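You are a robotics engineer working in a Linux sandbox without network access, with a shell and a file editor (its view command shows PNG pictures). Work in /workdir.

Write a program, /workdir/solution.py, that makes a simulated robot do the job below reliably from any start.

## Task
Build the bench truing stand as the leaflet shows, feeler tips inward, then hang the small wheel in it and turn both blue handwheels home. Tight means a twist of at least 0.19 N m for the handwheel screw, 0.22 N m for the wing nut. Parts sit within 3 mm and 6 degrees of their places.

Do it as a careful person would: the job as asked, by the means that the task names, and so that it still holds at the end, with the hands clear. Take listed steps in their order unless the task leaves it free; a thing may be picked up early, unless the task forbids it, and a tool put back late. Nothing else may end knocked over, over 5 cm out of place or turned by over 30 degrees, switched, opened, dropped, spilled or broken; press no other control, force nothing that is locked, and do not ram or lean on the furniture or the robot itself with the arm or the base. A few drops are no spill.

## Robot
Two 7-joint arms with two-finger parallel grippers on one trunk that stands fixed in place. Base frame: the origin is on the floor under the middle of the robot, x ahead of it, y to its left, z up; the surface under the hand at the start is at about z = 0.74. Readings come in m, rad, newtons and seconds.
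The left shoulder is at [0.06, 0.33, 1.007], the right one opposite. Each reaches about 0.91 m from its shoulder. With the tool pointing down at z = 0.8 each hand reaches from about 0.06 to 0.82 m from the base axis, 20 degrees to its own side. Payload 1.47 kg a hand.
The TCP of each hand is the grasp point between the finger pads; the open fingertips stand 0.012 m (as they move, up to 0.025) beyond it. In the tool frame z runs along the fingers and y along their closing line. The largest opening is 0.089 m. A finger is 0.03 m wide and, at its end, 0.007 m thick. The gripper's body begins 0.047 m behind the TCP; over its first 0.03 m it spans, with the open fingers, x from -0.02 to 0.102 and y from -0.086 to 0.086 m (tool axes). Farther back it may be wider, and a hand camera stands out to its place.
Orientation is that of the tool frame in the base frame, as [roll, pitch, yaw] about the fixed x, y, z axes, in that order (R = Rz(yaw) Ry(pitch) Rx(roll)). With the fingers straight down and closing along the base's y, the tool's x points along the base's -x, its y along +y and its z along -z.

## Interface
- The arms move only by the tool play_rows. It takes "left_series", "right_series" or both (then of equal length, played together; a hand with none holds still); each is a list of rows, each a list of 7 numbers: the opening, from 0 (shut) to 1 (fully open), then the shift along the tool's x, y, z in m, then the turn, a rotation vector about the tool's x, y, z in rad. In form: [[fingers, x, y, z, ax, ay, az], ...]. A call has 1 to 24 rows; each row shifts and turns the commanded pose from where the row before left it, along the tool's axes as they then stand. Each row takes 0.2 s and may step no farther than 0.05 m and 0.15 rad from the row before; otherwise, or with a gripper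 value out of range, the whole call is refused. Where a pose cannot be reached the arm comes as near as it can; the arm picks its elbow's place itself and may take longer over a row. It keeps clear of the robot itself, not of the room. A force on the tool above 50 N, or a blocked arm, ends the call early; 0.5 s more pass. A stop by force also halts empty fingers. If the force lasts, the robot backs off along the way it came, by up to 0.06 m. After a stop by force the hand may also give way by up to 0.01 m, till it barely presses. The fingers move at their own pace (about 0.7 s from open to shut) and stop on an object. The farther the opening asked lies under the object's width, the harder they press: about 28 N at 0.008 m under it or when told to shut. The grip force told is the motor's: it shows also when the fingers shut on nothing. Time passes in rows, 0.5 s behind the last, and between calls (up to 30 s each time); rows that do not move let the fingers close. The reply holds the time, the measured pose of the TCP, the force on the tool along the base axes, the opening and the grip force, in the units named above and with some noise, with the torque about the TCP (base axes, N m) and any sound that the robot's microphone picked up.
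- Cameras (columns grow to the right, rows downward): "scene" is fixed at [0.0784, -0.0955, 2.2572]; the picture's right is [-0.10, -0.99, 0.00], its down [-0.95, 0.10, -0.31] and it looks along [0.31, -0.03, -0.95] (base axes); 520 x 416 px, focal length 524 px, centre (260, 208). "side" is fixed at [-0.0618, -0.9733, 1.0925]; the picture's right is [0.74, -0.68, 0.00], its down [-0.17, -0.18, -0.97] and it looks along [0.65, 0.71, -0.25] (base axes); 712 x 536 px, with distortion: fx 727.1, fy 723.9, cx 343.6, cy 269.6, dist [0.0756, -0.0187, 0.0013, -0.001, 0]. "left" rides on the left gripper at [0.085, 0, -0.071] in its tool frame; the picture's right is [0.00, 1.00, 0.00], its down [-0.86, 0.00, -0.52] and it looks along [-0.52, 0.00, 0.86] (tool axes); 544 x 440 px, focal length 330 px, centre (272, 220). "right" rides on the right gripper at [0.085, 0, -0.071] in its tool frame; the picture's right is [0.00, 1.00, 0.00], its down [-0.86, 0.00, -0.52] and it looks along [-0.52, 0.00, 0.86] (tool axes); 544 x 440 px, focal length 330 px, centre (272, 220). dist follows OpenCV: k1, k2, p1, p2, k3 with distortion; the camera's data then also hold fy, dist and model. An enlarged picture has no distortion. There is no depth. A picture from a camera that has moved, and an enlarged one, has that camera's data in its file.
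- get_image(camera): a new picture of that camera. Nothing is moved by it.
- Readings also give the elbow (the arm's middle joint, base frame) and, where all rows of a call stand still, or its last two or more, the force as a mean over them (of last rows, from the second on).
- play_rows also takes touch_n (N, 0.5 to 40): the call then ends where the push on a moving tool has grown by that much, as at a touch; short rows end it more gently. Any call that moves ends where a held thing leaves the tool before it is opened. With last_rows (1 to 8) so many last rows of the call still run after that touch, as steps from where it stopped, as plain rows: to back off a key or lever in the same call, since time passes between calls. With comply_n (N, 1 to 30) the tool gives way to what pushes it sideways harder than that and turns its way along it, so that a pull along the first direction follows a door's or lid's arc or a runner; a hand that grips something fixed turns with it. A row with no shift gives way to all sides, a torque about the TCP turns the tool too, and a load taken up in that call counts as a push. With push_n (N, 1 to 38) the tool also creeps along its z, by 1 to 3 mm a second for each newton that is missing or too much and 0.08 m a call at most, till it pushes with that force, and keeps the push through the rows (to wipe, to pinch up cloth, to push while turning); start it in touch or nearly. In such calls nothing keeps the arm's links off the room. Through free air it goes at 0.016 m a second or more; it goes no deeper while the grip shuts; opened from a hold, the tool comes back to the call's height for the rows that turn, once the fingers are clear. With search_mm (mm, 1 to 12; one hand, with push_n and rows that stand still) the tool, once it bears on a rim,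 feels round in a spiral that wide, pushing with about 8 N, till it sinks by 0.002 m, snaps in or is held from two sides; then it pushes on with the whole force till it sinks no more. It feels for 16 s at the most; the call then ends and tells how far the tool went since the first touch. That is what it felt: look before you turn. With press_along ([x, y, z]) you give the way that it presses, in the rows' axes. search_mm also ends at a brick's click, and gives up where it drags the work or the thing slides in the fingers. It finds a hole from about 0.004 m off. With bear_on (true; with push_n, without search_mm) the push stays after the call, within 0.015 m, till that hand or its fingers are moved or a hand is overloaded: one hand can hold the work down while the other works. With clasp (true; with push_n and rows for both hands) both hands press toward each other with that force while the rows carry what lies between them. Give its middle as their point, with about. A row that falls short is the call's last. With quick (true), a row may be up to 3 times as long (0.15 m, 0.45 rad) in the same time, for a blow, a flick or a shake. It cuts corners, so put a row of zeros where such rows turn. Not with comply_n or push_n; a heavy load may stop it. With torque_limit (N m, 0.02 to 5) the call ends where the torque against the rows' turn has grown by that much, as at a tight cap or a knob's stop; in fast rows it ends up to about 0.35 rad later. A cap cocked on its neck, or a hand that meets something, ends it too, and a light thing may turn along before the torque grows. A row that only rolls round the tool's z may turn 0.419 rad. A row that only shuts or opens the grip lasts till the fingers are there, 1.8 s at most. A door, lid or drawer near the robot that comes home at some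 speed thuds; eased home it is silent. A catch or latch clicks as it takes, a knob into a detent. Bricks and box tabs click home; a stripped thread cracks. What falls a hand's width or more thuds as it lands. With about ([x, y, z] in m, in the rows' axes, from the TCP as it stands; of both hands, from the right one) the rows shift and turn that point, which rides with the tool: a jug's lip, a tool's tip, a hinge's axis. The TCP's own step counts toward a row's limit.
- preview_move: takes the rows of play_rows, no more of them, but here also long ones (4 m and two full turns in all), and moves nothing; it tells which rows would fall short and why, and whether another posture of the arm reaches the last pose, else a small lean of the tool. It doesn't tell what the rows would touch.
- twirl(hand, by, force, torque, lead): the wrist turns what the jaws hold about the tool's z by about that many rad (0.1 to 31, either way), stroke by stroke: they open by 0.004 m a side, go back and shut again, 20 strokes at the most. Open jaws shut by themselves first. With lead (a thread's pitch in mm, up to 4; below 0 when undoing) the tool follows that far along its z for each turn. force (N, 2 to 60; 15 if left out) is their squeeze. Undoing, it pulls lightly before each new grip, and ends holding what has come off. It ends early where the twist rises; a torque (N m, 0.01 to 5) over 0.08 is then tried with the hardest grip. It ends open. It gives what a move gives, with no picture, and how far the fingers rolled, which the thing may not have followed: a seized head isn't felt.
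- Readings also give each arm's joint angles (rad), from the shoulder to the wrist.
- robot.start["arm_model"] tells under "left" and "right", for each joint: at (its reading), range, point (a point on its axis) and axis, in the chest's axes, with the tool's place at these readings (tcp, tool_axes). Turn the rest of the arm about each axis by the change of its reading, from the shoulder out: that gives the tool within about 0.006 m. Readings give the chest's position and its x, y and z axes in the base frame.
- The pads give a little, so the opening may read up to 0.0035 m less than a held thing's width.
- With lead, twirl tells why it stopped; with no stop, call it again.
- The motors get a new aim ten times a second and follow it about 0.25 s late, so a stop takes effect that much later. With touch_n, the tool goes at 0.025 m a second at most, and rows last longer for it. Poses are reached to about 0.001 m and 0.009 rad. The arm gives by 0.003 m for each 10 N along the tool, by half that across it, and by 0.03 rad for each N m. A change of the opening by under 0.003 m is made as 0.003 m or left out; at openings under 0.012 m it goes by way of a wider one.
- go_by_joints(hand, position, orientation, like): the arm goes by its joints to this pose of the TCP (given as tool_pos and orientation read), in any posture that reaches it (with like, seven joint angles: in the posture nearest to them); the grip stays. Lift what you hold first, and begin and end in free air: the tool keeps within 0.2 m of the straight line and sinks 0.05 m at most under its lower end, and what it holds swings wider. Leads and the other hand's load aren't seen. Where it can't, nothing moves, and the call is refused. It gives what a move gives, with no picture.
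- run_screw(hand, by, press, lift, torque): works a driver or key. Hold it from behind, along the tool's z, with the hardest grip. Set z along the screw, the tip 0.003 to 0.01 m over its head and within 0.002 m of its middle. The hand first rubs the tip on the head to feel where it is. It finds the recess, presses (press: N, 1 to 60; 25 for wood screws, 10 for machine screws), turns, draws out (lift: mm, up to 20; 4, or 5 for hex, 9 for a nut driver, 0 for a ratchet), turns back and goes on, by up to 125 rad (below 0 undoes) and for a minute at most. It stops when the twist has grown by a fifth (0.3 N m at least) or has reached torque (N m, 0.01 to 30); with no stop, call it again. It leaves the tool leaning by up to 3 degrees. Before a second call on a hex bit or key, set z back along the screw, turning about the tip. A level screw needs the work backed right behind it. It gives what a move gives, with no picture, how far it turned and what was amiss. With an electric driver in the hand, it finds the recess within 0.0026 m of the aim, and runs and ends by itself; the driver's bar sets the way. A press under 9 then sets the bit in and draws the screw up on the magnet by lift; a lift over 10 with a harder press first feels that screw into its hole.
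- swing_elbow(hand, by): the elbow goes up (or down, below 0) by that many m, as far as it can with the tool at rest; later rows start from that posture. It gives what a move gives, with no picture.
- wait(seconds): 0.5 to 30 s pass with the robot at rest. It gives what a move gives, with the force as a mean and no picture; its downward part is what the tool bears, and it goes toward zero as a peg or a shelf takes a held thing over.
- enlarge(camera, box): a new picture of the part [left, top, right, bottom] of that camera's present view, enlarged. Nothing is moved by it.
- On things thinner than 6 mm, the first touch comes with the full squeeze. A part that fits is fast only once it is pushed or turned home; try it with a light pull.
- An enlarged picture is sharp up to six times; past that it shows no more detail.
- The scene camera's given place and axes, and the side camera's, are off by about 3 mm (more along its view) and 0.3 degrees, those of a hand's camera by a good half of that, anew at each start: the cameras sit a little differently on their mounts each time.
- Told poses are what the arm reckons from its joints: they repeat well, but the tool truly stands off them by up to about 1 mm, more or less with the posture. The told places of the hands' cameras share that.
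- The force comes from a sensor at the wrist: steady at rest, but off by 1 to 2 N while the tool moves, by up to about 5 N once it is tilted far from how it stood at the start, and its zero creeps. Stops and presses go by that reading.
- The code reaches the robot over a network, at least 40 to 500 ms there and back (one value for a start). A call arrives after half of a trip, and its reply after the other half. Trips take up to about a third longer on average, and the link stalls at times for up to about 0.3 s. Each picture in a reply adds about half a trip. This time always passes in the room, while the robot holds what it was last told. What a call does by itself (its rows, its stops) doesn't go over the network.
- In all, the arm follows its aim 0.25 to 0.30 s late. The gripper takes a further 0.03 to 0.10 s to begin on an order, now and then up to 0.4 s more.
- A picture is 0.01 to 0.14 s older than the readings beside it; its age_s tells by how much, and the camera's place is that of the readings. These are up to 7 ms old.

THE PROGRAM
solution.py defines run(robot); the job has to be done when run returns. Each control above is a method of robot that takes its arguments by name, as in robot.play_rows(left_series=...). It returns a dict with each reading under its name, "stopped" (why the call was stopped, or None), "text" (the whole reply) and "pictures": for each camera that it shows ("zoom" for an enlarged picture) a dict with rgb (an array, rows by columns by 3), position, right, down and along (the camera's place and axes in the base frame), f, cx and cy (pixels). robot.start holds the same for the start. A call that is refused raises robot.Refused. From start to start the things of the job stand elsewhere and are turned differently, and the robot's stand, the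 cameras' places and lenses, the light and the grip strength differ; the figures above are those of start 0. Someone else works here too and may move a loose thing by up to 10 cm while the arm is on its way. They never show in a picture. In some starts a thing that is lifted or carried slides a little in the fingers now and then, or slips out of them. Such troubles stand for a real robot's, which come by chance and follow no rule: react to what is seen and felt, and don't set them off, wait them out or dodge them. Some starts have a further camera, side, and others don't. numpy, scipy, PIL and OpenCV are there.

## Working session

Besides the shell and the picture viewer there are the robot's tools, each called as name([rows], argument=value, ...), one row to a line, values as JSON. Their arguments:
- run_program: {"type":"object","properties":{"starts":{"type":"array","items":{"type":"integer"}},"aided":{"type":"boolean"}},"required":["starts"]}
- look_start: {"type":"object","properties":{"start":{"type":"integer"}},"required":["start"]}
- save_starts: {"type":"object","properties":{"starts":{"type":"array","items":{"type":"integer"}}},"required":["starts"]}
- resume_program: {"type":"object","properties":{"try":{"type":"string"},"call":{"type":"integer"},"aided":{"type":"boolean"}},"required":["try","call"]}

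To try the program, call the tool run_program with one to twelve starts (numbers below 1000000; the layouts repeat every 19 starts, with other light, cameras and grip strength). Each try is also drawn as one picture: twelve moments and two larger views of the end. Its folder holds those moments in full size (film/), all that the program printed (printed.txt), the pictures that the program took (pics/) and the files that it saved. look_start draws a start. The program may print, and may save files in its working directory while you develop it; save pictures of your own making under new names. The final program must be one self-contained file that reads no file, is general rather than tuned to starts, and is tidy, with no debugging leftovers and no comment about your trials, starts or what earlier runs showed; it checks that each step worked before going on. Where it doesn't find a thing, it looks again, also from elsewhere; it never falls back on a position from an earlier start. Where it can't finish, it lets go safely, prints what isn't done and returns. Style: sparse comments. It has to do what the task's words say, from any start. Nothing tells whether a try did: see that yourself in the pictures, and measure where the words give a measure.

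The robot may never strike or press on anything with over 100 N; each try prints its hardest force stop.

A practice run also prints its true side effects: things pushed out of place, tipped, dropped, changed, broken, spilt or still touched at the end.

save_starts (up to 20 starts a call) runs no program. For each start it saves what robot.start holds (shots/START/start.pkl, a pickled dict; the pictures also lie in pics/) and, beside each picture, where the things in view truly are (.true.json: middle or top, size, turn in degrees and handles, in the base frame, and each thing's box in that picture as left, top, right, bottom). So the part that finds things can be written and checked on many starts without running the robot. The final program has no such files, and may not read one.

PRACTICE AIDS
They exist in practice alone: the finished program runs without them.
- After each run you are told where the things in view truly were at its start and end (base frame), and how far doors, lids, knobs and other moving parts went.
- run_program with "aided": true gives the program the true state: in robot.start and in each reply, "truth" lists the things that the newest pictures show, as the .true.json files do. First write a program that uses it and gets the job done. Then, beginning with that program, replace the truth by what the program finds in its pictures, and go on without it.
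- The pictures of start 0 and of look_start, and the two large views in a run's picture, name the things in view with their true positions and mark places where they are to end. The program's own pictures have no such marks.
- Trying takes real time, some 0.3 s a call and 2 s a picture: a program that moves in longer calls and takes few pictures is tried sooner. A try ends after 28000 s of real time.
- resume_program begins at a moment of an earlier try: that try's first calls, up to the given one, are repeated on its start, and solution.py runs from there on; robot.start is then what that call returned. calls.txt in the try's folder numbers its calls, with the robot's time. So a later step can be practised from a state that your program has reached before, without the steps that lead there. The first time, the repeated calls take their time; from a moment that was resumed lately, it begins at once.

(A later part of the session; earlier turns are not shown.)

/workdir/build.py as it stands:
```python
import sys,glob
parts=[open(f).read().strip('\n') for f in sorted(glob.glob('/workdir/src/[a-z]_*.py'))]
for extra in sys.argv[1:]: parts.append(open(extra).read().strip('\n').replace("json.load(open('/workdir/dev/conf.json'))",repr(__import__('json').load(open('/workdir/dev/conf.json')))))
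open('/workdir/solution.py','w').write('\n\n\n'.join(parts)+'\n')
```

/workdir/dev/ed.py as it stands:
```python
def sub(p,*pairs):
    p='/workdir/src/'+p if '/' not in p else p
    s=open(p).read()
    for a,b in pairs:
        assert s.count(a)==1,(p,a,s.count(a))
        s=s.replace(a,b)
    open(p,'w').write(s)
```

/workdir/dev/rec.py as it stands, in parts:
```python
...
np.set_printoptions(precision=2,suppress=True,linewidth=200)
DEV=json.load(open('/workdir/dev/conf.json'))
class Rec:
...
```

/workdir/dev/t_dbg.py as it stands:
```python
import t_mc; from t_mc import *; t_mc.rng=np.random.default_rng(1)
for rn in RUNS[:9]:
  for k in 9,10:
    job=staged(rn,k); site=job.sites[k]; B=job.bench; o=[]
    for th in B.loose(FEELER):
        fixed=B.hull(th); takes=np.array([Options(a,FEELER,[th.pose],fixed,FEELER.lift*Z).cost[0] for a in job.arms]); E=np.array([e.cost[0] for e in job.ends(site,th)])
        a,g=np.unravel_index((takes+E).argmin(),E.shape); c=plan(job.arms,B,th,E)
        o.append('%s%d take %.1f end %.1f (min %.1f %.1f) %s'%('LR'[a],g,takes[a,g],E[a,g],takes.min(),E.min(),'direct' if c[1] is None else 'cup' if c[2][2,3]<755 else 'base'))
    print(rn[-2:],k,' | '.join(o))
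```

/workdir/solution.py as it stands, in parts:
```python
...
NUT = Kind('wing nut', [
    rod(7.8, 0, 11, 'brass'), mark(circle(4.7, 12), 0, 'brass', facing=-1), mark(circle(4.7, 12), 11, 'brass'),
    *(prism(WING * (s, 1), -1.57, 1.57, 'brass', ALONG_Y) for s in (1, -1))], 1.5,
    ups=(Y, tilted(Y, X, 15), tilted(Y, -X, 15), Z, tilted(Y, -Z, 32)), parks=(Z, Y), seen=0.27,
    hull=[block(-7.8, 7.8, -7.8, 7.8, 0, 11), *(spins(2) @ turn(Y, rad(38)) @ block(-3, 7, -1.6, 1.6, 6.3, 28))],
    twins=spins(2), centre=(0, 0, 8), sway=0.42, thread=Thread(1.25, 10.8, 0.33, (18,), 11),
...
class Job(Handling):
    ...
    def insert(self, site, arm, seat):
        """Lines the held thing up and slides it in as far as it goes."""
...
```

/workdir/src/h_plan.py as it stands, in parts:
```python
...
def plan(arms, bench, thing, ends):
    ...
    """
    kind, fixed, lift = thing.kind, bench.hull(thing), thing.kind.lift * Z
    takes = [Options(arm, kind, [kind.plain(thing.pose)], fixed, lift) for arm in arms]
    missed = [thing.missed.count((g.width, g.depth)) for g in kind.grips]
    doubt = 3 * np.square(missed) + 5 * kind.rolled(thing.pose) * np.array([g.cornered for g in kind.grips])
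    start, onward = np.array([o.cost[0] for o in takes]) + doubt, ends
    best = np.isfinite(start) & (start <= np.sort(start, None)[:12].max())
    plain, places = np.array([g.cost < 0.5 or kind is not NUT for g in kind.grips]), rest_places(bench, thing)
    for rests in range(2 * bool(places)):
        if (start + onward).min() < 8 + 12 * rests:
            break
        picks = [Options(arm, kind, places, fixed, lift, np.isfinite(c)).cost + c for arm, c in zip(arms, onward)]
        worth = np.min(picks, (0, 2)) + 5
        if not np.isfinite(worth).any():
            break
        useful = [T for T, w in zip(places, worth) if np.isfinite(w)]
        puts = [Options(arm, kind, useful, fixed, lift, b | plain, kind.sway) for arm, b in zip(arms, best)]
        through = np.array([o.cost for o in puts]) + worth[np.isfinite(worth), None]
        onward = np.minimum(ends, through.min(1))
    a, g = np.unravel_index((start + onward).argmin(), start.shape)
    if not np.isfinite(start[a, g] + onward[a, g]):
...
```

```bash
cd /workdir; python3 - <<'EOF'
import sys; sys.path.insert(0,'/workdir/dev')
from ed import sub
sub('h_plan.py',("    for rests in range(2 * bool(places)):\n        if (start + onward).min() < 8 + 12 * rests:","    detour = 5 if kind is NUT else 12\n    for rests in range(2 * bool(places)):\n        if (start + onward).min() < detour + 3 + (detour + 7) * rests:"),
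("np.min(picks, (0, 2)) + 5","np.min(picks, (0, 2)) + detour"))
EOF
cd dev; python3 t_dbg.py | grep -c base; cd ..; echo '{}' > dev/conf.json; python3 build.py dev/rec.py; python3 -m pyflakes solution.py 2>&1 | head
```

```text
0
python3.13: No module named pyflakes
```

run_program(starts=[46,47,48,49,50,51,52,53,54,55,56,57])

```text
start 46: the program ran to its end; ended at 1796 s after 894 calls; force stops 0; side effects: none; picture: runs/037_start46/film.png
truly, at the start (base frame, m): stand base middle [0.409, 0.041, 0.762], turned -90.0 degrees; stand upright middle [0.55, -0.232, 0.823], turned 11.0 degrees; stand upright middle [0.521, 0.317, 0.823], turned -6.0 degrees; stud washer middle [0.619, -0.319, 0.759], turned -63.0 degrees; stud washer middle [0.57, -0.344, 0.759], turned -63.0 degrees; stud washer middle [0.521, -0.369, 0.759], turned -63.0 degrees; gauge bar middle [0.316, -0.371, 0.751], turned 1.0 degrees; rim feeler middle [0.49, -0.449, 0.785], turned 27.0 degrees; rim feeler middle [0.465, -0.399, 0.785], turned 27.0 degrees; small spoked wheel middle [0.478, 0.469, 0.858], turned 147.0 degrees; wing nut middle [0.457, -0.345, 0.748], turned 80.0 degrees; wing nut middle [0.687, -0.362, 0.748], turned -78.0 degrees; wing nut middle [0.353, -0.468, 0.748], turned 6.0 degrees; handwheel screw middle [0.276, -0.221, 0.773], turned 168.0 degrees; handwheel screw middle [0.288, 0.32, 0.773], turned 28.0 degrees; leaflet middle [0.643, 0.049, 0.873], turned -91.0 degrees
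truly, at the end (base frame, m): stand base middle [0.409, 0.041, 0.762], turned -90.0 degrees; stand upright middle [0.469, -0.068, 0.849], turned 92.0 degrees; stand upright middle [0.469, 0.15, 0.849], turned -92.0 degrees; stud washer middle [0.469, 0.191, 0.773], turned -16.0 degrees; stud washer middle [0.469, -0.108, 0.773], turned 166.0 degrees; stud washer middle [0.329, 0.042, 0.773], turned 43.0 degrees; gauge bar middle [0.368, 0.041, 0.777], turned -90.0 degrees; rim feeler middle [0.41, 0.012, 0.807], turned -90.0 degrees; rim feeler middle [0.41, 0.069, 0.807], turned 90.0 degrees; small spoked wheel middle [0.47, 0.042, 0.916], turned -180.0 degrees; wing nut middle [0.469, 0.191, 0.785], turned -53.0 degrees; wing nut middle [0.469, -0.109, 0.785], turned 29.0 degrees; wing nut middle [0.329, 0.041, 0.785], turned -152.0 degrees; handwheel screw middle [0.276, -0.221, 0.773], turned 168.0 degrees; handwheel screw middle [0.469, 0.129, 0.916], turned 180.0 degrees; wheel chock middle [0.478, 0.468, 0.761], turned -123.0 degrees
FAILED <run_path>.Trouble: no hand can bring the handwheel to its place

start 47: the program ran to its end; ended at 1289 s after 750 calls; force stops 0; side effects: none; picture: runs/037_start47/film.png
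truly, at the start (base frame, m): stand base middle [0.523, 0.107, 0.762], turned -89.0 degrees; stand upright middle [0.544, -0.141, 0.823], turned 7.0 degrees; stand upright middle [0.613, 0.351, 0.823], turned 4.0 degrees; stud washer middle [0.665, -0.267, 0.759], turned -90.0 degrees; stud washer middle [0.61, -0.267, 0.759], turned -90.0 degrees; stud washer middle [0.555, -0.267, 0.759], turned -90.0 degrees; gauge bar middle [0.388, -0.345, 0.751], turned -108.0 degrees; rim feeler middle [0.491, -0.323, 0.785], turned 0.0 degrees; rim feeler middle [0.491, -0.267, 0.785], turned 0.0 degrees; small spoked wheel middle [0.62, 0.472, 0.858], turned 170.0 degrees; wing nut middle [0.505, -0.381, 0.748], turned 8.0 degrees; wing nut middle [0.731, -0.201, 0.748], turned -88.0 degrees; wing nut middle [0.587, -0.213, 0.748], turned -178.0 degrees; handwheel screw middle [0.369, -0.199, 0.773], turned -163.0 degrees; handwheel screw middle [0.395, 0.375, 0.773], turned 3.0 degrees; screw cradle middle [0.37, -0.206, 0.758], turned -81.0 degrees
truly, at the end (base frame, m): stand base middle [0.523, 0.107, 0.762], turned -90.0 degrees; stand upright middle [0.584, -0.002, 0.849], turned 96.0 degrees; stand upright middle [0.582, 0.217, 0.849], turned -94.0 degrees; stud washer middle [0.444, 0.106, 0.773], turned 14.0 degrees; stud washer middle [0.584, -0.042, 0.773], turned -38.0 degrees; stud washer middle [0.582, 0.257, 0.773], turned -121.0 degrees; gauge bar middle [0.482, 0.106, 0.777], turned -89.0 degrees; rim feeler middle [0.524, 0.078, 0.807], turned -89.0 degrees; rim feeler middle [0.523, 0.135, 0.807], turned 91.0 degrees; small spoked wheel middle [0.583, 0.106, 0.916], turned -180.0 degrees; wing nut middle [0.443, 0.107, 0.785], turned 51.0 degrees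; wing nut middle [0.584, -0.042, 0.785], turned 37.0 degrees; wing nut middle [0.582, 0.258, 0.785], turned 90.0 degrees; handwheel screw middle [0.584, 0.019, 0.916], turned -179.0 degrees; handwheel screw middle [0.582, 0.196, 0.916], turned -179.0 degrees; screw cradle middle [0.397, 0.381, 0.758], turned 85.0 degrees

start 48: the program ran to its end; ended at 1310 s after 673 calls; force stops 0; side effects: none; picture: runs/037_start48/film.png
truly, at the start (base frame, m): stand base middle [0.567, -0.022, 0.762], turned -87.0 degrees; stand upright middle [0.687, -0.286, 0.823], turned 7.0 degrees; stand upright middle [0.58, 0.277, 0.823], turned 5.0 degrees; stud washer middle [0.715, -0.367, 0.759], turned -90.0 degrees; stud washer middle [0.66, -0.367, 0.759], turned -90.0 degrees; stud washer middle [0.605, -0.367, 0.759], turned -90.0 degrees; gauge bar middle [0.433, -0.442, 0.751], turned 112.0 degrees; rim feeler middle [0.541, -0.423, 0.785], turned 0.0 degrees; rim feeler middle [0.541, -0.367, 0.785], turned 0.0 degrees; small spoked wheel middle [0.61, 0.416, 0.858], turned -168.0 degrees; wing nut middle [0.815, -0.289, 0.748], turned -74.0 degrees; wing nut middle [0.534, -0.321, 0.748], turned -152.0 degrees; wing nut middle [0.783, -0.365, 0.748], turned -164.0 degrees; handwheel screw middle [0.426, -0.31, 0.773], turned -171.0 degrees; handwheel screw middle [0.427, 0.243, 0.773], turned 18.0 degrees; screw cradle middle [0.426, -0.316, 0.758], turned -88.0 degrees
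truly, at the end (base frame, m): stand base middle [0.563, -0.023, 0.762], turned -88.0 degrees; stand upright middle [0.627, -0.13, 0.849], turned 96.0 degrees; stand upright middle [0.62, 0.088, 0.849], turned -90.0 degrees; stud washer middle [0.483, -0.025, 0.773], turned -178.0 degrees; stud washer middle [0.628, -0.171, 0.773], turned 47.0 degrees; stud washer middle [0.618, 0.129, 0.773], turned 76.0 degrees; gauge bar middle [0.521, -0.024, 0.777], turned -88.0 degrees; rim feeler middle [0.564, -0.051, 0.807], turned -88.0 degrees; rim feeler middle [0.562, 0.005, 0.807], turned 92.0 degrees; small spoked wheel middle [0.624, -0.02, 0.916], turned -178.0 degrees; wing nut middle [0.628, -0.171, 0.785], turned 42.0 degrees; wing nut middle [0.618, 0.129, 0.785], turned -64.0 degrees; wing nut middle [0.483, -0.026, 0.785], turned 39.0 degrees; handwheel screw middle [0.626, -0.109, 0.916], turned 2.0 degrees; handwheel screw middle [0.62, 0.067, 0.916], turned -178.0 degrees; screw cradle middle [0.426, -0.316, 0.758], turned -88.0 degrees

start 49: the program ran to its end; ended at 3270 s after 1363 calls; force stops 0; side effects: none; picture: runs/037_start49/film.png
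truly, at the start (base frame, m): stand base middle [0.449, 0.017, 0.762], turned -92.0 degrees; stand upright middle [0.549, -0.217, 0.823], turned -4.0 degrees; stand upright middle [0.5, 0.27, 0.823], turned 21.0 degrees; stud washer middle [0.586, -0.332, 0.759], turned -86.0 degrees; stud washer middle [0.531, -0.336, 0.759], turned -86.0 degrees; stud washer middle [0.476, -0.339, 0.759], turned -86.0 degrees; gauge bar middle [0.318, -0.402, 0.751], turned -1.0 degrees; rim feeler middle [0.416, -0.399, 0.785], turned 4.0 degrees; rim feeler middle [0.412, -0.343, 0.785], turned 4.0 degrees; small spoked wheel middle [0.555, 0.456, 0.858], turned -148.0 degrees; wing nut middle [0.528, -0.471, 0.748], turned -157.0 degrees; wing nut middle [0.443, -0.225, 0.748], turned 179.0 degrees; wing nut middle [0.651, -0.252, 0.748], turned -116.0 degrees; handwheel screw middle [0.307, -0.238, 0.773], turned -169.0 degrees; handwheel screw middle [0.327, 0.291, 0.773], turned 14.0 degrees; leaflet middle [0.686, 0.048, 0.873], turned -88.0 degrees
truly, at the end (base frame, m): stand base middle [0.45, 0.014, 0.762], turned -93.0 degrees; stand upright middle [0.513, -0.064, 0.856], turned -100.0 degrees; stand upright middle [0.515, 0.121, 0.849], turned 96.0 degrees; stud washer middle [0.584, -0.331, 0.759], turned -86.0 degrees; stud washer middle [0.516, 0.162, 0.773], turned -49.0 degrees; stud washer middle [0.474, -0.337, 0.759], turned 5.0 degrees; gauge bar middle [0.408, 0.016, 0.777], turned -92.0 degrees; rim feeler middle [0.414, -0.396, 0.785], turned 3.0 degrees; rim feeler middle [0.411, -0.34, 0.785], turned 3.0 degrees; small spoked wheel middle [0.555, 0.456, 0.858], turned -148.0 degrees; wing nut middle [0.528, -0.471, 0.748], turned -157.0 degrees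; wing nut middle [0.443, -0.225, 0.748], turned 179.0 degrees; wing nut middle [0.651, -0.252, 0.748], turned -116.0 degrees; handwheel screw middle [0.307, -0.238, 0.773], turned -169.0 degrees; handwheel screw middle [0.327, 0.291, 0.773], turned 14.0 degrees; screw cradle middle [0.327, 0.298, 0.758], turned 96.0 degrees
FAILED <run_path>.Trouble: the washer cannot be lined up with its place

start 50: the program ran to its end; ended at 1089 s after 561 calls; force stops 0; side effects: none; picture: runs/037_start50/film.png
truly, at the start (base frame, m): stand base middle [0.559, 0.017, 0.762], turned -90.0 degrees; stand upright middle [0.664, -0.213, 0.823], turned 2.0 degrees; stand upright middle [0.603, 0.256, 0.823], turned -10.0 degrees; stud washer middle [0.715, -0.317, 0.759], turned -90.0 degrees; stud washer middle [0.66, -0.317, 0.759], turned -90.0 degrees; stud washer middle [0.605, -0.317, 0.759], turned -90.0 degrees; gauge bar middle [0.434, -0.448, 0.751], turned -13.0 degrees; rim feeler middle [0.541, -0.373, 0.785], turned 0.0 degrees; rim feeler middle [0.541, -0.317, 0.785], turned 0.0 degrees; small spoked wheel middle [0.628, 0.468, 0.858], turned -152.0 degrees; wing nut middle [0.692, -0.44, 0.748], turned 43.0 degrees; wing nut middle [0.812, -0.34, 0.748], turned -85.0 degrees; wing nut middle [0.6, -0.273, 0.748], turned -149.0 degrees; handwheel screw middle [0.435, -0.271, 0.773], turned 151.0 degrees; handwheel screw middle [0.445, 0.282, 0.773], turned -16.0 degrees; screw cradle middle [0.449, 0.288, 0.758], turned 66.0 degrees
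truly, at the end (base frame, m): stand base middle [0.559, 0.017, 0.762], turned -90.0 degrees; stand upright middle [0.618, -0.093, 0.849], turned 93.0 degrees; stand upright middle [0.619, 0.126, 0.849], turned -90.0 degrees; stud washer middle [0.479, 0.017, 0.773], turned -91.0 degrees; stud washer middle [0.617, -0.133, 0.773], turned 45.0 degrees; stud washer middle [0.619, 0.167, 0.773], turned 44.0 degrees; gauge bar middle [0.517, 0.017, 0.777], turned -91.0 degrees; rim feeler middle [0.541, -0.374, 0.785], turned 0.0 degrees; rim feeler middle [0.541, -0.318, 0.785], turned 0.0 degrees; small spoked wheel middle [0.628, 0.468, 0.858], turned -152.0 degrees; wing nut middle [0.618, -0.133, 0.785], turned -141.0 degrees; wing nut middle [0.871, -0.353, 0.748], turned -6.0 degrees; wing nut middle [0.62, 0.167, 0.785], turned 114.0 degrees; handwheel screw middle [0.435, -0.271, 0.773], turned 151.0 degrees; handwheel screw middle [0.445, 0.282, 0.773], turned -16.0 degrees; screw cradle middle [0.449, 0.288, 0.758], turned 66.0 degrees
FAILED <run_path>.Trouble: no hand can bring the wing nut to its place

start 51: the program ran to its end; ended at 1437 s after 794 calls; force stops 0; side effects: none; picture: runs/037_start51/film.png
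truly, at the start (base frame, m): stand base middle [0.418, -0.009, 0.762], turned -79.0 degrees; stand upright middle [0.483, -0.256, 0.823], turned 0.0 degrees; stand upright middle [0.569, 0.237, 0.823], turned 1.0 degrees; stud washer middle [0.655, -0.36, 0.759], turned -82.0 degrees; stud washer middle [0.601, -0.368, 0.759], turned -82.0 degrees; stud washer middle [0.547, -0.376, 0.759], turned -82.0 degrees; gauge bar middle [0.346, -0.424, 0.751], turned 10.0 degrees; rim feeler middle [0.492, -0.441, 0.785], turned 8.0 degrees; rim feeler middle [0.484, -0.385, 0.785], turned 8.0 degrees; small spoked wheel middle [0.615, 0.358, 0.858], turned -169.0 degrees; wing nut middle [0.57, -0.511, 0.748], turned 98.0 degrees; wing nut middle [0.649, -0.278, 0.748], turned 77.0 degrees; wing nut middle [0.455, -0.508, 0.748], turned -5.0 degrees; handwheel screw middle [0.326, -0.286, 0.773], turned 178.0 degrees; handwheel screw middle [0.342, 0.263, 0.773], turned 32.0 degrees; leaflet middle [0.677, -0.023, 0.873], turned -90.0 degrees
truly, at the end (base frame, m): stand base middle [0.418, -0.009, 0.762], turned -79.0 degrees; stand upright middle [0.496, -0.105, 0.849], turned 107.0 degrees; stand upright middle [0.456, 0.11, 0.849], turned -88.0 degrees; stud washer middle [0.339, -0.024, 0.773], turned -4.0 degrees; stud washer middle [0.504, -0.145, 0.773], turned 39.0 degrees; stud washer middle [0.45, 0.15, 0.773], turned -169.0 degrees; gauge bar middle [0.377, -0.016, 0.777], turned -79.0 degrees; rim feeler middle [0.423, -0.036, 0.807], turned -80.0 degrees; rim feeler middle [0.413, 0.02, 0.807], turned 101.0 degrees; small spoked wheel middle [0.475, 0.002, 0.916], turned 11.0 degrees; wing nut middle [0.339, -0.024, 0.785], turned 29.0 degrees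; wing nut middle [0.449, 0.15, 0.785], turned -52.0 degrees; wing nut middle [0.504, -0.145, 0.785], turned -152.0 degrees; handwheel screw middle [0.492, -0.084, 0.916], turned 11.0 degrees; handwheel screw middle [0.46, 0.089, 0.916], turned 11.0 degrees; screw cradle middle [0.324, -0.293, 0.758], turned -100.0 degrees

start 52: the program ran to its end; ended at 1336 s after 699 calls; force stops 4, the hardest at 50 N; side effects: none; picture: runs/037_start52/film.png
truly, at the start (base frame, m): stand base middle [0.381, 0.015, 0.762], turned -89.0 degrees; stand upright middle [0.515, -0.26, 0.823], turned 4.0 degrees; stand upright middle [0.499, 0.273, 0.823], turned -15.0 degrees; stud washer middle [0.565, -0.367, 0.759], turned -90.0 degrees; stud washer middle [0.51, -0.367, 0.759], turned -90.0 degrees; stud washer middle [0.455, -0.367, 0.759], turned -90.0 degrees; gauge bar middle [0.301, -0.462, 0.751], turned 3.0 degrees; rim feeler middle [0.391, -0.423, 0.785], turned 0.0 degrees; rim feeler middle [0.391, -0.367, 0.785], turned 0.0 degrees; small spoked wheel middle [0.49, 0.395, 0.858], turned 173.0 degrees; wing nut middle [0.463, -0.308, 0.748], turned 8.0 degrees; wing nut middle [0.609, -0.263, 0.748], turned 87.0 degrees; wing nut middle [0.436, -0.502, 0.748], turned 143.0 degrees; handwheel screw middle [0.275, -0.307, 0.773], turned 167.0 degrees; handwheel screw middle [0.321, 0.298, 0.773], turned 23.0 degrees; leaflet middle [0.617, 0.008, 0.873], turned -90.0 degrees
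truly, at the end (base frame, m): stand base middle [0.381, 0.015, 0.762], turned -89.0 degrees; stand upright middle [0.443, -0.094, 0.849], turned 89.0 degrees; stand upright middle [0.44, 0.125, 0.849], turned -87.0 degrees; stud washer middle [0.301, 0.014, 0.773], turned 90.0 degrees; stud washer middle [0.443, -0.134, 0.773], turned 105.0 degrees; stud washer middle [0.439, 0.166, 0.773], turned 0.0 degrees; gauge bar middle [0.34, 0.014, 0.777], turned -89.0 degrees; rim feeler middle [0.382, -0.014, 0.807], turned -90.0 degrees; rim feeler middle [0.382, 0.043, 0.807], turned 91.0 degrees; small spoked wheel middle [0.441, 0.015, 0.916], turned 1.0 degrees; wing nut middle [0.443, -0.134, 0.785], turned 28.0 degrees; wing nut middle [0.439, 0.166, 0.785], turned -52.0 degrees; wing nut middle [0.301, 0.014, 0.785], turned -21.0 degrees; handwheel screw middle [0.443, -0.073, 0.916], turned -179.0 degrees; handwheel screw middle [0.44, 0.104, 0.916], turned -179.0 degrees; wheel chock middle [0.49, 0.395, 0.761], turned -98.0 degrees

start 53: the program ran to its end; ended at 1794 s after 829 calls; force stops 0; side effects: none; picture: runs/037_start53/film.png
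truly, at the start (base frame, m): stand base middle [0.554, 0.053, 0.762], turned -91.0 degrees; stand upright middle [0.749, -0.216, 0.823], turned -7.0 degrees; stand upright middle [0.607, 0.327, 0.823], turned 7.0 degrees; stud washer middle [0.715, -0.339, 0.759], turned -90.0 degrees; stud washer middle [0.66, -0.339, 0.759], turned -90.0 degrees; stud washer middle [0.605, -0.34, 0.759], turned -90.0 degrees; gauge bar middle [0.437, -0.431, 0.751], turned -101.0 degrees; rim feeler middle [0.541, -0.396, 0.785], turned 0.0 degrees; rim feeler middle [0.541, -0.34, 0.785], turned 0.0 degrees; small spoked wheel middle [0.603, 0.473, 0.858], turned 161.0 degrees; wing nut middle [0.53, -0.195, 0.748], turned -168.0 degrees; wing nut middle [0.792, -0.316, 0.748], turned -4.0 degrees; wing nut middle [0.384, -0.286, 0.748], turned 74.0 degrees; handwheel screw middle [0.448, -0.259, 0.773], turned -170.0 degrees; handwheel screw middle [0.408, 0.302, 0.773], turned 10.0 degrees; screw cradle middle [0.447, -0.266, 0.758], turned -88.0 degrees
truly, at the end (base frame, m): stand base middle [0.555, 0.048, 0.762], turned -89.0 degrees; stand upright middle [0.617, -0.061, 0.849], turned 88.0 degrees; stand upright middle [0.613, 0.158, 0.849], turned -98.0 degrees; stud washer middle [0.475, 0.046, 0.773], turned -89.0 degrees; stud washer middle [0.617, -0.101, 0.773], turned 45.0 degrees; stud washer middle [0.613, 0.198, 0.773], turned -14.0 degrees; gauge bar middle [0.514, 0.047, 0.777], turned -89.0 degrees; rim feeler middle [0.556, 0.019, 0.807], turned -89.0 degrees; rim feeler middle [0.555, 0.075, 0.807], turned 91.0 degrees; small spoked wheel middle [0.615, 0.049, 0.916], turned 1.0 degrees; wing nut middle [0.613, 0.199, 0.785], turned -61.0 degrees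; wing nut middle [0.617, -0.101, 0.785], turned -139.0 degrees; wing nut middle [0.475, 0.047, 0.785], turned -145.0 degrees; handwheel screw middle [0.617, -0.04, 0.916], turned -179.0 degrees; handwheel screw middle [0.614, 0.137, 0.916], turned -179.0 degrees; screw cradle middle [0.408, 0.309, 0.758], turned 92.0 degrees

start 54: the program ran to its end; ended at 581 s after 343 calls; force stops 1, the hardest at 50 N; side effects: none; picture: runs/037_start54/film.png
truly, at the start (base frame, m): stand base middle [0.425, 0.056, 0.762], turned -85.0 degrees; stand upright middle [0.479, -0.213, 0.823], turned -3.0 degrees; stand upright middle [0.537, 0.295, 0.823], turned 4.0 degrees; stud washer middle [0.624, -0.292, 0.759], turned -72.0 degrees; stud washer middle [0.572, -0.31, 0.759], turned -72.0 degrees; stud washer middle [0.519, -0.327, 0.759], turned -72.0 degrees; gauge bar middle [0.341, -0.411, 0.751], turned 14.0 degrees; rim feeler middle [0.477, -0.4, 0.785], turned 18.0 degrees; rim feeler middle [0.459, -0.347, 0.785], turned 18.0 degrees; small spoked wheel middle [0.641, 0.439, 0.858], turned 162.0 degrees; wing nut middle [0.589, -0.342, 0.758], turned 28.0 degrees; wing nut middle [0.642, -0.235, 0.748], turned -68.0 degrees; wing nut middle [0.713, -0.367, 0.748], turned -174.0 degrees; handwheel screw middle [0.355, -0.264, 0.773], turned -162.0 degrees; handwheel screw middle [0.391, 0.373, 0.773], turned -7.0 degrees; screw cradle middle [0.356, -0.271, 0.758], turned -80.0 degrees
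truly, at the end (base frame, m): stand base middle [0.425, 0.056, 0.762], turned -85.0 degrees; stand upright middle [0.494, -0.048, 0.849], turned -93.0 degrees; stand upright middle [0.477, 0.17, 0.849], turned -86.0 degrees; stud washer middle [0.473, 0.21, 0.773], turned -28.0 degrees; stud washer middle [0.497, -0.089, 0.773], turned -115.0 degrees; stud washer middle [0.346, 0.049, 0.773], turned 49.0 degrees; gauge bar middle [0.384, 0.053, 0.777], turned -85.0 degrees; rim feeler middle [0.479, -0.4, 0.785], turned 18.0 degrees; rim feeler middle [0.461, -0.347, 0.785], turned 19.0 degrees; small spoked wheel middle [0.641, 0.439, 0.858], turned 162.0 degrees; wing nut middle [0.591, -0.341, 0.758], turned 28.0 degrees; wing nut middle [0.473, 0.21, 0.785], turned -51.0 degrees; wing nut middle [0.713, -0.367, 0.748], turned -174.0 degrees; handwheel screw middle [0.355, -0.264, 0.773], turned -162.0 degrees; handwheel screw middle [0.391, 0.373, 0.773], turned -7.0 degrees; screw cradle middle [0.394, 0.379, 0.758], turned 76.0 degrees
FAILED <run_path>.Trouble: the robot refused a move (it found no way there; nothing moved)

start 55: the program ran to its end; ended at 1298 s after 673 calls; force stops 0; side effects: none; picture: runs/037_start55/film.png
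truly, at the start (base frame, m): stand base middle [0.462, 0.1, 0.762], turned -89.0 degrees; stand upright middle [0.618, -0.183, 0.823], turned -7.0 degrees; stand upright middle [0.577, 0.353, 0.823], turned -4.0 degrees; stud washer middle [0.621, -0.276, 0.759], turned -89.0 degrees; stud washer middle [0.566, -0.277, 0.759], turned -89.0 degrees; stud washer middle [0.511, -0.278, 0.759], turned -89.0 degrees; gauge bar middle [0.35, -0.37, 0.751], turned -88.0 degrees; rim feeler middle [0.449, -0.335, 0.785], turned 1.0 degrees; rim feeler middle [0.448, -0.279, 0.785], turned 1.0 degrees; small spoked wheel middle [0.556, 0.506, 0.858], turned -148.0 degrees; wing nut middle [0.615, -0.42, 0.748], turned -15.0 degrees; wing nut middle [0.685, -0.311, 0.748], turned -121.0 degrees; wing nut middle [0.444, -0.42, 0.748], turned -174.0 degrees; handwheel screw middle [0.352, -0.21, 0.773], turned -155.0 degrees; handwheel screw middle [0.352, 0.369, 0.773], turned -8.0 degrees; screw cradle middle [0.353, -0.217, 0.758], turned -73.0 degrees
truly, at the end (base frame, m): stand base middle [0.461, 0.1, 0.762], turned -89.0 degrees; stand upright middle [0.522, -0.009, 0.849], turned 97.0 degrees; stand upright middle [0.521, 0.209, 0.849], turned -91.0 degrees; stud washer middle [0.381, 0.099, 0.773], turned 179.0 degrees; stud washer middle [0.522, -0.049, 0.773], turned -135.0 degrees; stud washer middle [0.52, 0.25, 0.773], turned -45.0 degrees; gauge bar middle [0.42, 0.099, 0.777], turned -89.0 degrees; rim feeler middle [0.462, 0.072, 0.807], turned -89.0 degrees; rim feeler middle [0.461, 0.128, 0.807], turned 91.0 degrees; small spoked wheel middle [0.522, 0.1, 0.916], turned -179.0 degrees; wing nut middle [0.381, 0.099, 0.785], turned -64.0 degrees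; wing nut middle [0.52, 0.25, 0.785], turned 120.0 degrees; wing nut middle [0.523, -0.05, 0.785], turned 38.0 degrees; handwheel screw middle [0.522, 0.012, 0.916], turned 1.0 degrees; handwheel screw middle [0.521, 0.188, 0.916], turned -179.0 degrees; screw cradle middle [0.354, 0.375, 0.758], turned 74.0 degrees

start 56: the program ran to its end; ended at 1375 s after 674 calls; force stops 2, the hardest at 50 N; side effects: none; picture: runs/037_start56/film.png
truly, at the start (base frame, m): stand base middle [0.42, 0.073, 0.762], turned -90.0 degrees; stand upright middle [0.522, -0.182, 0.823], turned -13.0 degrees; stand upright middle [0.49, 0.339, 0.823], turned -11.0 degrees; stud washer middle [0.628, -0.263, 0.759], turned -91.0 degrees; stud washer middle [0.573, -0.263, 0.759], turned -91.0 degrees; stud washer middle [0.518, -0.262, 0.759], turned -91.0 degrees; gauge bar middle [0.334, -0.405, 0.751], turned 12.0 degrees; rim feeler middle [0.453, -0.317, 0.785], turned -1.0 degrees; rim feeler middle [0.454, -0.261, 0.785], turned -1.0 degrees; small spoked wheel middle [0.47, 0.524, 0.858], turned 177.0 degrees; wing nut middle [0.428, -0.387, 0.748], turned -161.0 degrees; wing nut middle [0.597, -0.412, 0.748], turned 67.0 degrees; wing nut middle [0.654, -0.408, 0.748], turned -21.0 degrees; handwheel screw middle [0.364, -0.233, 0.773], turned -162.0 degrees; handwheel screw middle [0.362, 0.379, 0.773], turned 39.0 degrees; screw cradle middle [0.364, -0.24, 0.758], turned -79.0 degrees
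truly, at the end (base frame, m): stand base middle [0.367, 0.083, 0.762], turned -75.0 degrees; stand upright middle [0.454, -0.008, 0.849], turned -108.0 degrees; stand upright middle [0.397, 0.205, 0.849], turned 156.0 degrees; stud washer middle [0.29, 0.062, 0.773], turned 136.0 degrees; stud washer middle [0.464, -0.047, 0.773], turned -61.0 degrees; stud washer middle [0.387, 0.244, 0.773], turned -135.0 degrees; gauge bar middle [0.327, 0.072, 0.777], turned -75.0 degrees; rim feeler middle [0.453, -0.317, 0.785], turned -1.0 degrees; rim feeler middle [0.454, -0.261, 0.785], turned -1.0 degrees; small spoked wheel middle [0.47, 0.524, 0.858], turned 177.0 degrees; wing nut middle [0.387, 0.243, 0.792], turned -168.0 degrees; wing nut middle [0.315, -0.068, 0.771], turned -15.0 degrees; wing nut middle [0.654, -0.408, 0.748], turned -21.0 degrees; handwheel screw middle [0.364, -0.233, 0.773], turned -162.0 degrees; handwheel screw middle [0.362, 0.379, 0.773], turned 39.0 degrees; screw cradle middle [0.359, 0.385, 0.758], turned 122.0 degrees
FAILED <run_path>.Trouble: the wing nut cannot be lined up with its place

start 57: the program ran to its end; ended at 1876 s after 930 calls; force stops 0; side effects: none; picture: runs/037_start57/film.png
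truly, at the start (base frame, m): stand base middle [0.55, -0.122, 0.762], turned -86.0 degrees; stand upright middle [0.65, -0.384, 0.823], turned -11.0 degrees; stand upright middle [0.713, 0.159, 0.823], turned -5.0 degrees; stud washer middle [0.715, -0.467, 0.759], turned -90.0 degrees; stud washer middle [0.66, -0.467, 0.759], turned -90.0 degrees; stud washer middle [0.605, -0.467, 0.759], turned -90.0 degrees; gauge bar middle [0.433, -0.578, 0.751], turned 152.0 degrees; rim feeler middle [0.541, -0.523, 0.785], turned 0.0 degrees; rim feeler middle [0.541, -0.467, 0.785], turned 0.0 degrees; small spoked wheel middle [0.72, 0.303, 0.858], turned 157.0 degrees; wing nut middle [0.556, -0.398, 0.748], turned 99.0 degrees; wing nut middle [0.777, -0.415, 0.748], turned -34.0 degrees; wing nut middle [0.674, -0.585, 0.748], turned 49.0 degrees; handwheel screw middle [0.448, -0.412, 0.773], turned -169.0 degrees; handwheel screw middle [0.532, 0.197, 0.773], turned -15.0 degrees; screw cradle middle [0.448, -0.418, 0.758], turned -87.0 degrees
truly, at the end (base frame, m): stand base middle [0.552, -0.119, 0.762], turned -87.0 degrees; stand upright middle [0.618, -0.225, 0.849], turned 98.0 degrees; stand upright middle [0.605, -0.007, 0.849], turned -88.0 degrees; stud washer middle [0.472, -0.124, 0.773], turned -87.0 degrees; stud washer middle [0.62, -0.265, 0.773], turned 48.0 degrees; stud washer middle [0.603, 0.034, 0.773], turned -177.0 degrees; gauge bar middle [0.51, -0.121, 0.777], turned -86.0 degrees; rim feeler middle [0.554, -0.147, 0.807], turned -87.0 degrees; rim feeler middle [0.55, -0.09, 0.807], turned 94.0 degrees; small spoked wheel middle [0.611, -0.116, 0.916], turned 3.0 degrees; wing nut middle [0.602, 0.034, 0.785], turned -74.0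 degrees; wing nut middle [0.62, -0.265, 0.785], turned 43.0 degrees; wing nut middle [0.472, -0.124, 0.785], turned 123.0 degrees; handwheel screw middle [0.46, -0.157, 0.768], turned -94.0 degrees; handwheel screw middle [0.607, -0.028, 0.916], turned -176.0 degrees; screw cradle middle [0.45, -0.418, 0.758], turned -87.0 degrees
FAILED <run_path>.Trouble: no hand can bring the handwheel to its place
```

```bash
cd /workdir; for s in 46 47 48 49 50 51 52 53 54 55 56 57; do echo "== $s: $(grep TROUBLE runs/037_start$s/log.txt | sed 's/ [0-9]*s\] TROUBLE//; s/the //g' | cut -c2-60 | head -12 | tr '\n' ';')"; done; cat lg
```

```text
== 46: 380 robot refused a move (it found no way there; nothing mo;644 no hand can bring handwheel to its place;729 no hand can bring handwheel to its place;749 no hand can bring handwheel to its place;767 no hand can bring handwheel to its place;785 no hand can bring handwheel to its place;803 no hand can bring handwheel to its place;821 no hand can bring handwheel to its place;839 no hand can bring handwheel to its place;857 no hand can bring handwheel to its place;875 no hand can bring handwheel to its place;893 no hand can bring handwheel to its place;
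== 47: 142 washer cannot be lined up with its place;
== 48: 
== 49: 257 washer cannot be lined up with its place;374 washer cannot be lined up with its place;494 washer cannot be lined up with its place;613 washer cannot be lined up with its place;737 washer cannot be lined up with its place;858 washer cannot be lined up with its place;975 washer cannot be lined up with its place;1098 washer cannot be lined up with its place;1221 washer cannot be lined up with its place;1344 washer cannot be lined up with its place;
== 50: 427 wing nut cannot be taken;539 no hand can bring wing nut to its place;543 no hand can bring wing nut to its place;545 no hand can bring wing nut to its place;547 no hand can bring wing nut to its place;549 no hand can bring wing nut to its place;551 no hand can bring wing nut to its place;553 no hand can bring wing nut to its place;555 no hand can bring wing nut to its place;557 no hand can bring wing nut to its place;559 no hand can bring wing nut to its place;
== 51: 224 wing nut has left fingers;689 robot refused a move (row 1 steps farther than a row ca;
== 52: 
== 53: 343 wing nut cannot be lined up with its place;803 handwheel does not come tight;
== 54: 325 robot refused a move (it found no way there; nothing mo;327 robot refused a move (it found no way there; nothing mo;328 robot refused a move (it found no way there; nothing mo;329 robot refused a move (it found no way there; nothing mo;330 robot refused a move (it found no way there; nothing mo;331 robot refused a move (it found no way there; nothing mo;332 robot refused a move (it found no way there; nothing mo;333 robot refused a move (it found no way there; nothing mo;334 robot refused a move (it found no way there; nothing mo;335 robot refused a move (it found no way there; nothing mo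;
== 55: 
== 56: 227 right arm did not arrive (None);228 wing nut has left fingers;278 wing nut has left fingers;356 right arm did not arrive (stopped in row 1 (right hand);372 wing nut has left fingers;389 wing nut has left fingers;496 wing nut cannot be lined up with its place;525 wing nut has left fingers;575 wing nut cannot be lined up with its place;661 wing nut cannot be lined up with its place;
== 57: 209 wing nut cannot be lined up with its place;774 handwheel has left fingers;777 handwheel is not at its place;782 no hand can bring handwheel to its place;820 no hand can bring handwheel to its place;839 no hand can bring handwheel to its place;857 no hand can bring handwheel to its place;875 no hand can bring handwheel to its place;893 no hand can bring handwheel to its place;911 no hand can bring handwheel to its place;929 no hand can bring handwheel to its place;
#!/usr/bin/env python3
# lg RUN [from to] [width]
import sys,glob,re
a=sys.argv[1:]; f=glob.glob('/workdir/runs/'+a[0].replace(':','_start')+('' if ':' in a[0] else '*')+'/log.txt')[0]
lo,hi=(int(a[1]),int(a[2])) if len(a)>2 else (0,1e9); w=int(a[3]) if len(a)>3 else 150; n=0; last=None; seen=set()
for l in open(f):
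    m=re.match(r'\[(\d+) (\d+)s\] *(.*)',l)
    if m: n=int(m[1]); t=m[3]
    elif l.startswith('    ') or not l.strip(' ~^\n'): continue
    else: t=l.strip()
    t=re.sub(r" *\{'stops so far.*",'',t).strip()
    if t in('reply play_rows','reply go_by_joints','reply get_image') or t.endswith('): touch') or t.startswith(('File ','elbow')) or (n,t[:40]) in seen: continue
    seen.add((n,t[:40]))
    if not lo<=n<=hi or 'get_image' in t or 'torque grew' in t or t.startswith('stroke') and 'ALL' not in a: continue
    t=re.sub(r'(\d\.\d)\d+(?=[ \]])',r'\1',t) if 0 else t
    t=re.sub(r'\[[^\[\]]*\]',lambda x:'('+' '.join('%g'%round(float(v),1) if re.match(r'^-?[\d.]+(e.*)?$',v) else v for v in x[0][1:-1].replace(',',' ').split())+')',t).replace('reply play_rows stopped in ','').replace('it sank and bears again, or is held from two sides','sank')[:w]
    print(('' if n==last else '\n%d '%n)+t,end='; '); last=n
print()
```

```bash
cd /workdir; for s in 46 47 48 49 50 51 52 53 54 55 56 57; do d=runs/037_start$s; echo "$s $(stat -c %y $d/state_0_* | cut -c12-16) $(stat -c %y $d/log.txt | cut -c12-16) $(ls $d/pics | grep -c png)"; done; ./lg 037:46 370 384; ./lg 037:46 596 730 130
```

```text
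46 10:16 11:33 150
47 10:18 11:23 80
48 10:17 11:22 73
49 10:17 12:56 310
50 10:17 11:02 81
51 10:15 11:30 88
52 10:17 11:23 79
53 10:18 11:55 82
54 10:18 10:42 46
55 10:18 11:21 76
56 10:17 11:19 114
57 10:17 11:58 137

370 relocate wing nut 0.58 (0.3 -0.3 0) 0.06; 
377 floor (0.2 0 -3.1) (-0.7 0 0.8); 
378 gripped wing nut 39.50 (0.7 -0.1 -1.4) (-0.9 0.2 2.9); 
380 TROUBLE the robot refused a move (it found no way there; nothing moved); === site trouble; 
384 held 0.66 0.67 (-0.5 -0.2 0.1) (0 -0.1 -0.1); 

596 tip 1.00 0.00; 
601 held 0.71 0.71 (-0.8 0.1 0) (0.2 -0.1 -0.1); stand 0.64 (0.2 -0.3 -0.5) 0.18; aim (-0 0.4 -1.5); 
603 held 0.65 0.66 (0.1 0 -0) (0 0.1 0); stand 0.64 (0.2 -0.1 -0.4) 0.03; aim (0.1 -0.1 0.1); 
609 in 0.85 (0.1 0.2 0.8) (-0.6 0.1 0.3); 
612 stand 0.65 (-0 0.1 -0.2) 0.02; mounted 0.78 0.42 0.00 (0.3 2 0.5) 1.61; === site 11; plan wheel left 3 True; 
618 relocate wheel 0.75 (-0.2 -0.4 0) 0.06; 
627 gripped wheel 25.50 (-0.2 0.2 0.2) (0 -0.2 0.4); 
632 held 0.67 0.65 (0.7 -0 -0) (0.3 -0 0.2); stand 0.58 (0.6 0.5 -1) -0.13; aim (-0.2 0.7 -1.1); 
634 held 0.69 0.67 (-0.3 0 -0.1) (-0 -0 0); stand 0.58 (0.1 -0.3 -1.2) 0.01; aim (0.3 -0.2 -0.1); 
641 in 1.93 (0.2 0.4 1.9) (0 0.5 -2.1); 
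644 stand 0.59 (0.2 -0.1 -1) -0.01; mounted 0.72 0.59 0.00 (0.5 0.6 2.5) 0.02; === site 12; TROUBLE no hand can bring the handwheel to its place; === site trouble; 
666 review base 0.80 (); review tray 0.82 (); review handwheel 0.00 [((288 320 773))]; review handwheel 0.00 [((275 -220 773))]; plan handwheel left 3 True; 
671 relocate handwheel 0.61 (0.8 -0.2 0.1) 1.17; 
680 gripped handwheel 53.60 (-1.2 -0 0.7) (-0.8 -0.1 0.8); 
684 held 0.71 0.74 (-0.7 0.4 -0.1) (0.2 0.1 -0.1); stand 0.50 (-1 -0.4 -0.6) 0.11; aim (-0.2 -0.7 0.4); 
690 in 0.55 (-0.4 0.6 -0.3) (-0.3 0.6 0.4); 
692 spin left 0.90 3.84; 
694 stand 0.68 (-0.4 2.1 -0.5) 0.16; mounted 0.67 0.35 0.84 (0.9 -1.7 0) 0.74; 
703 gripped 54.30 1.69 0.00 (0.4 0.5 -1.1) (-0.2 -0.5 -0.1) 0.04 (-0.4 0.4 0.2 2.3 1.3 1.6 1.9); 
707 started 3.14 (-0.8 0.4 1.4) (1.4 2.3 -4.3) 0.05 (-0.5 0.4 0.3 2.3 1.3 1.6 -1.3); 
729 === site 13; TROUBLE no hand can bring the handwheel to its place; === site trouble; 
```

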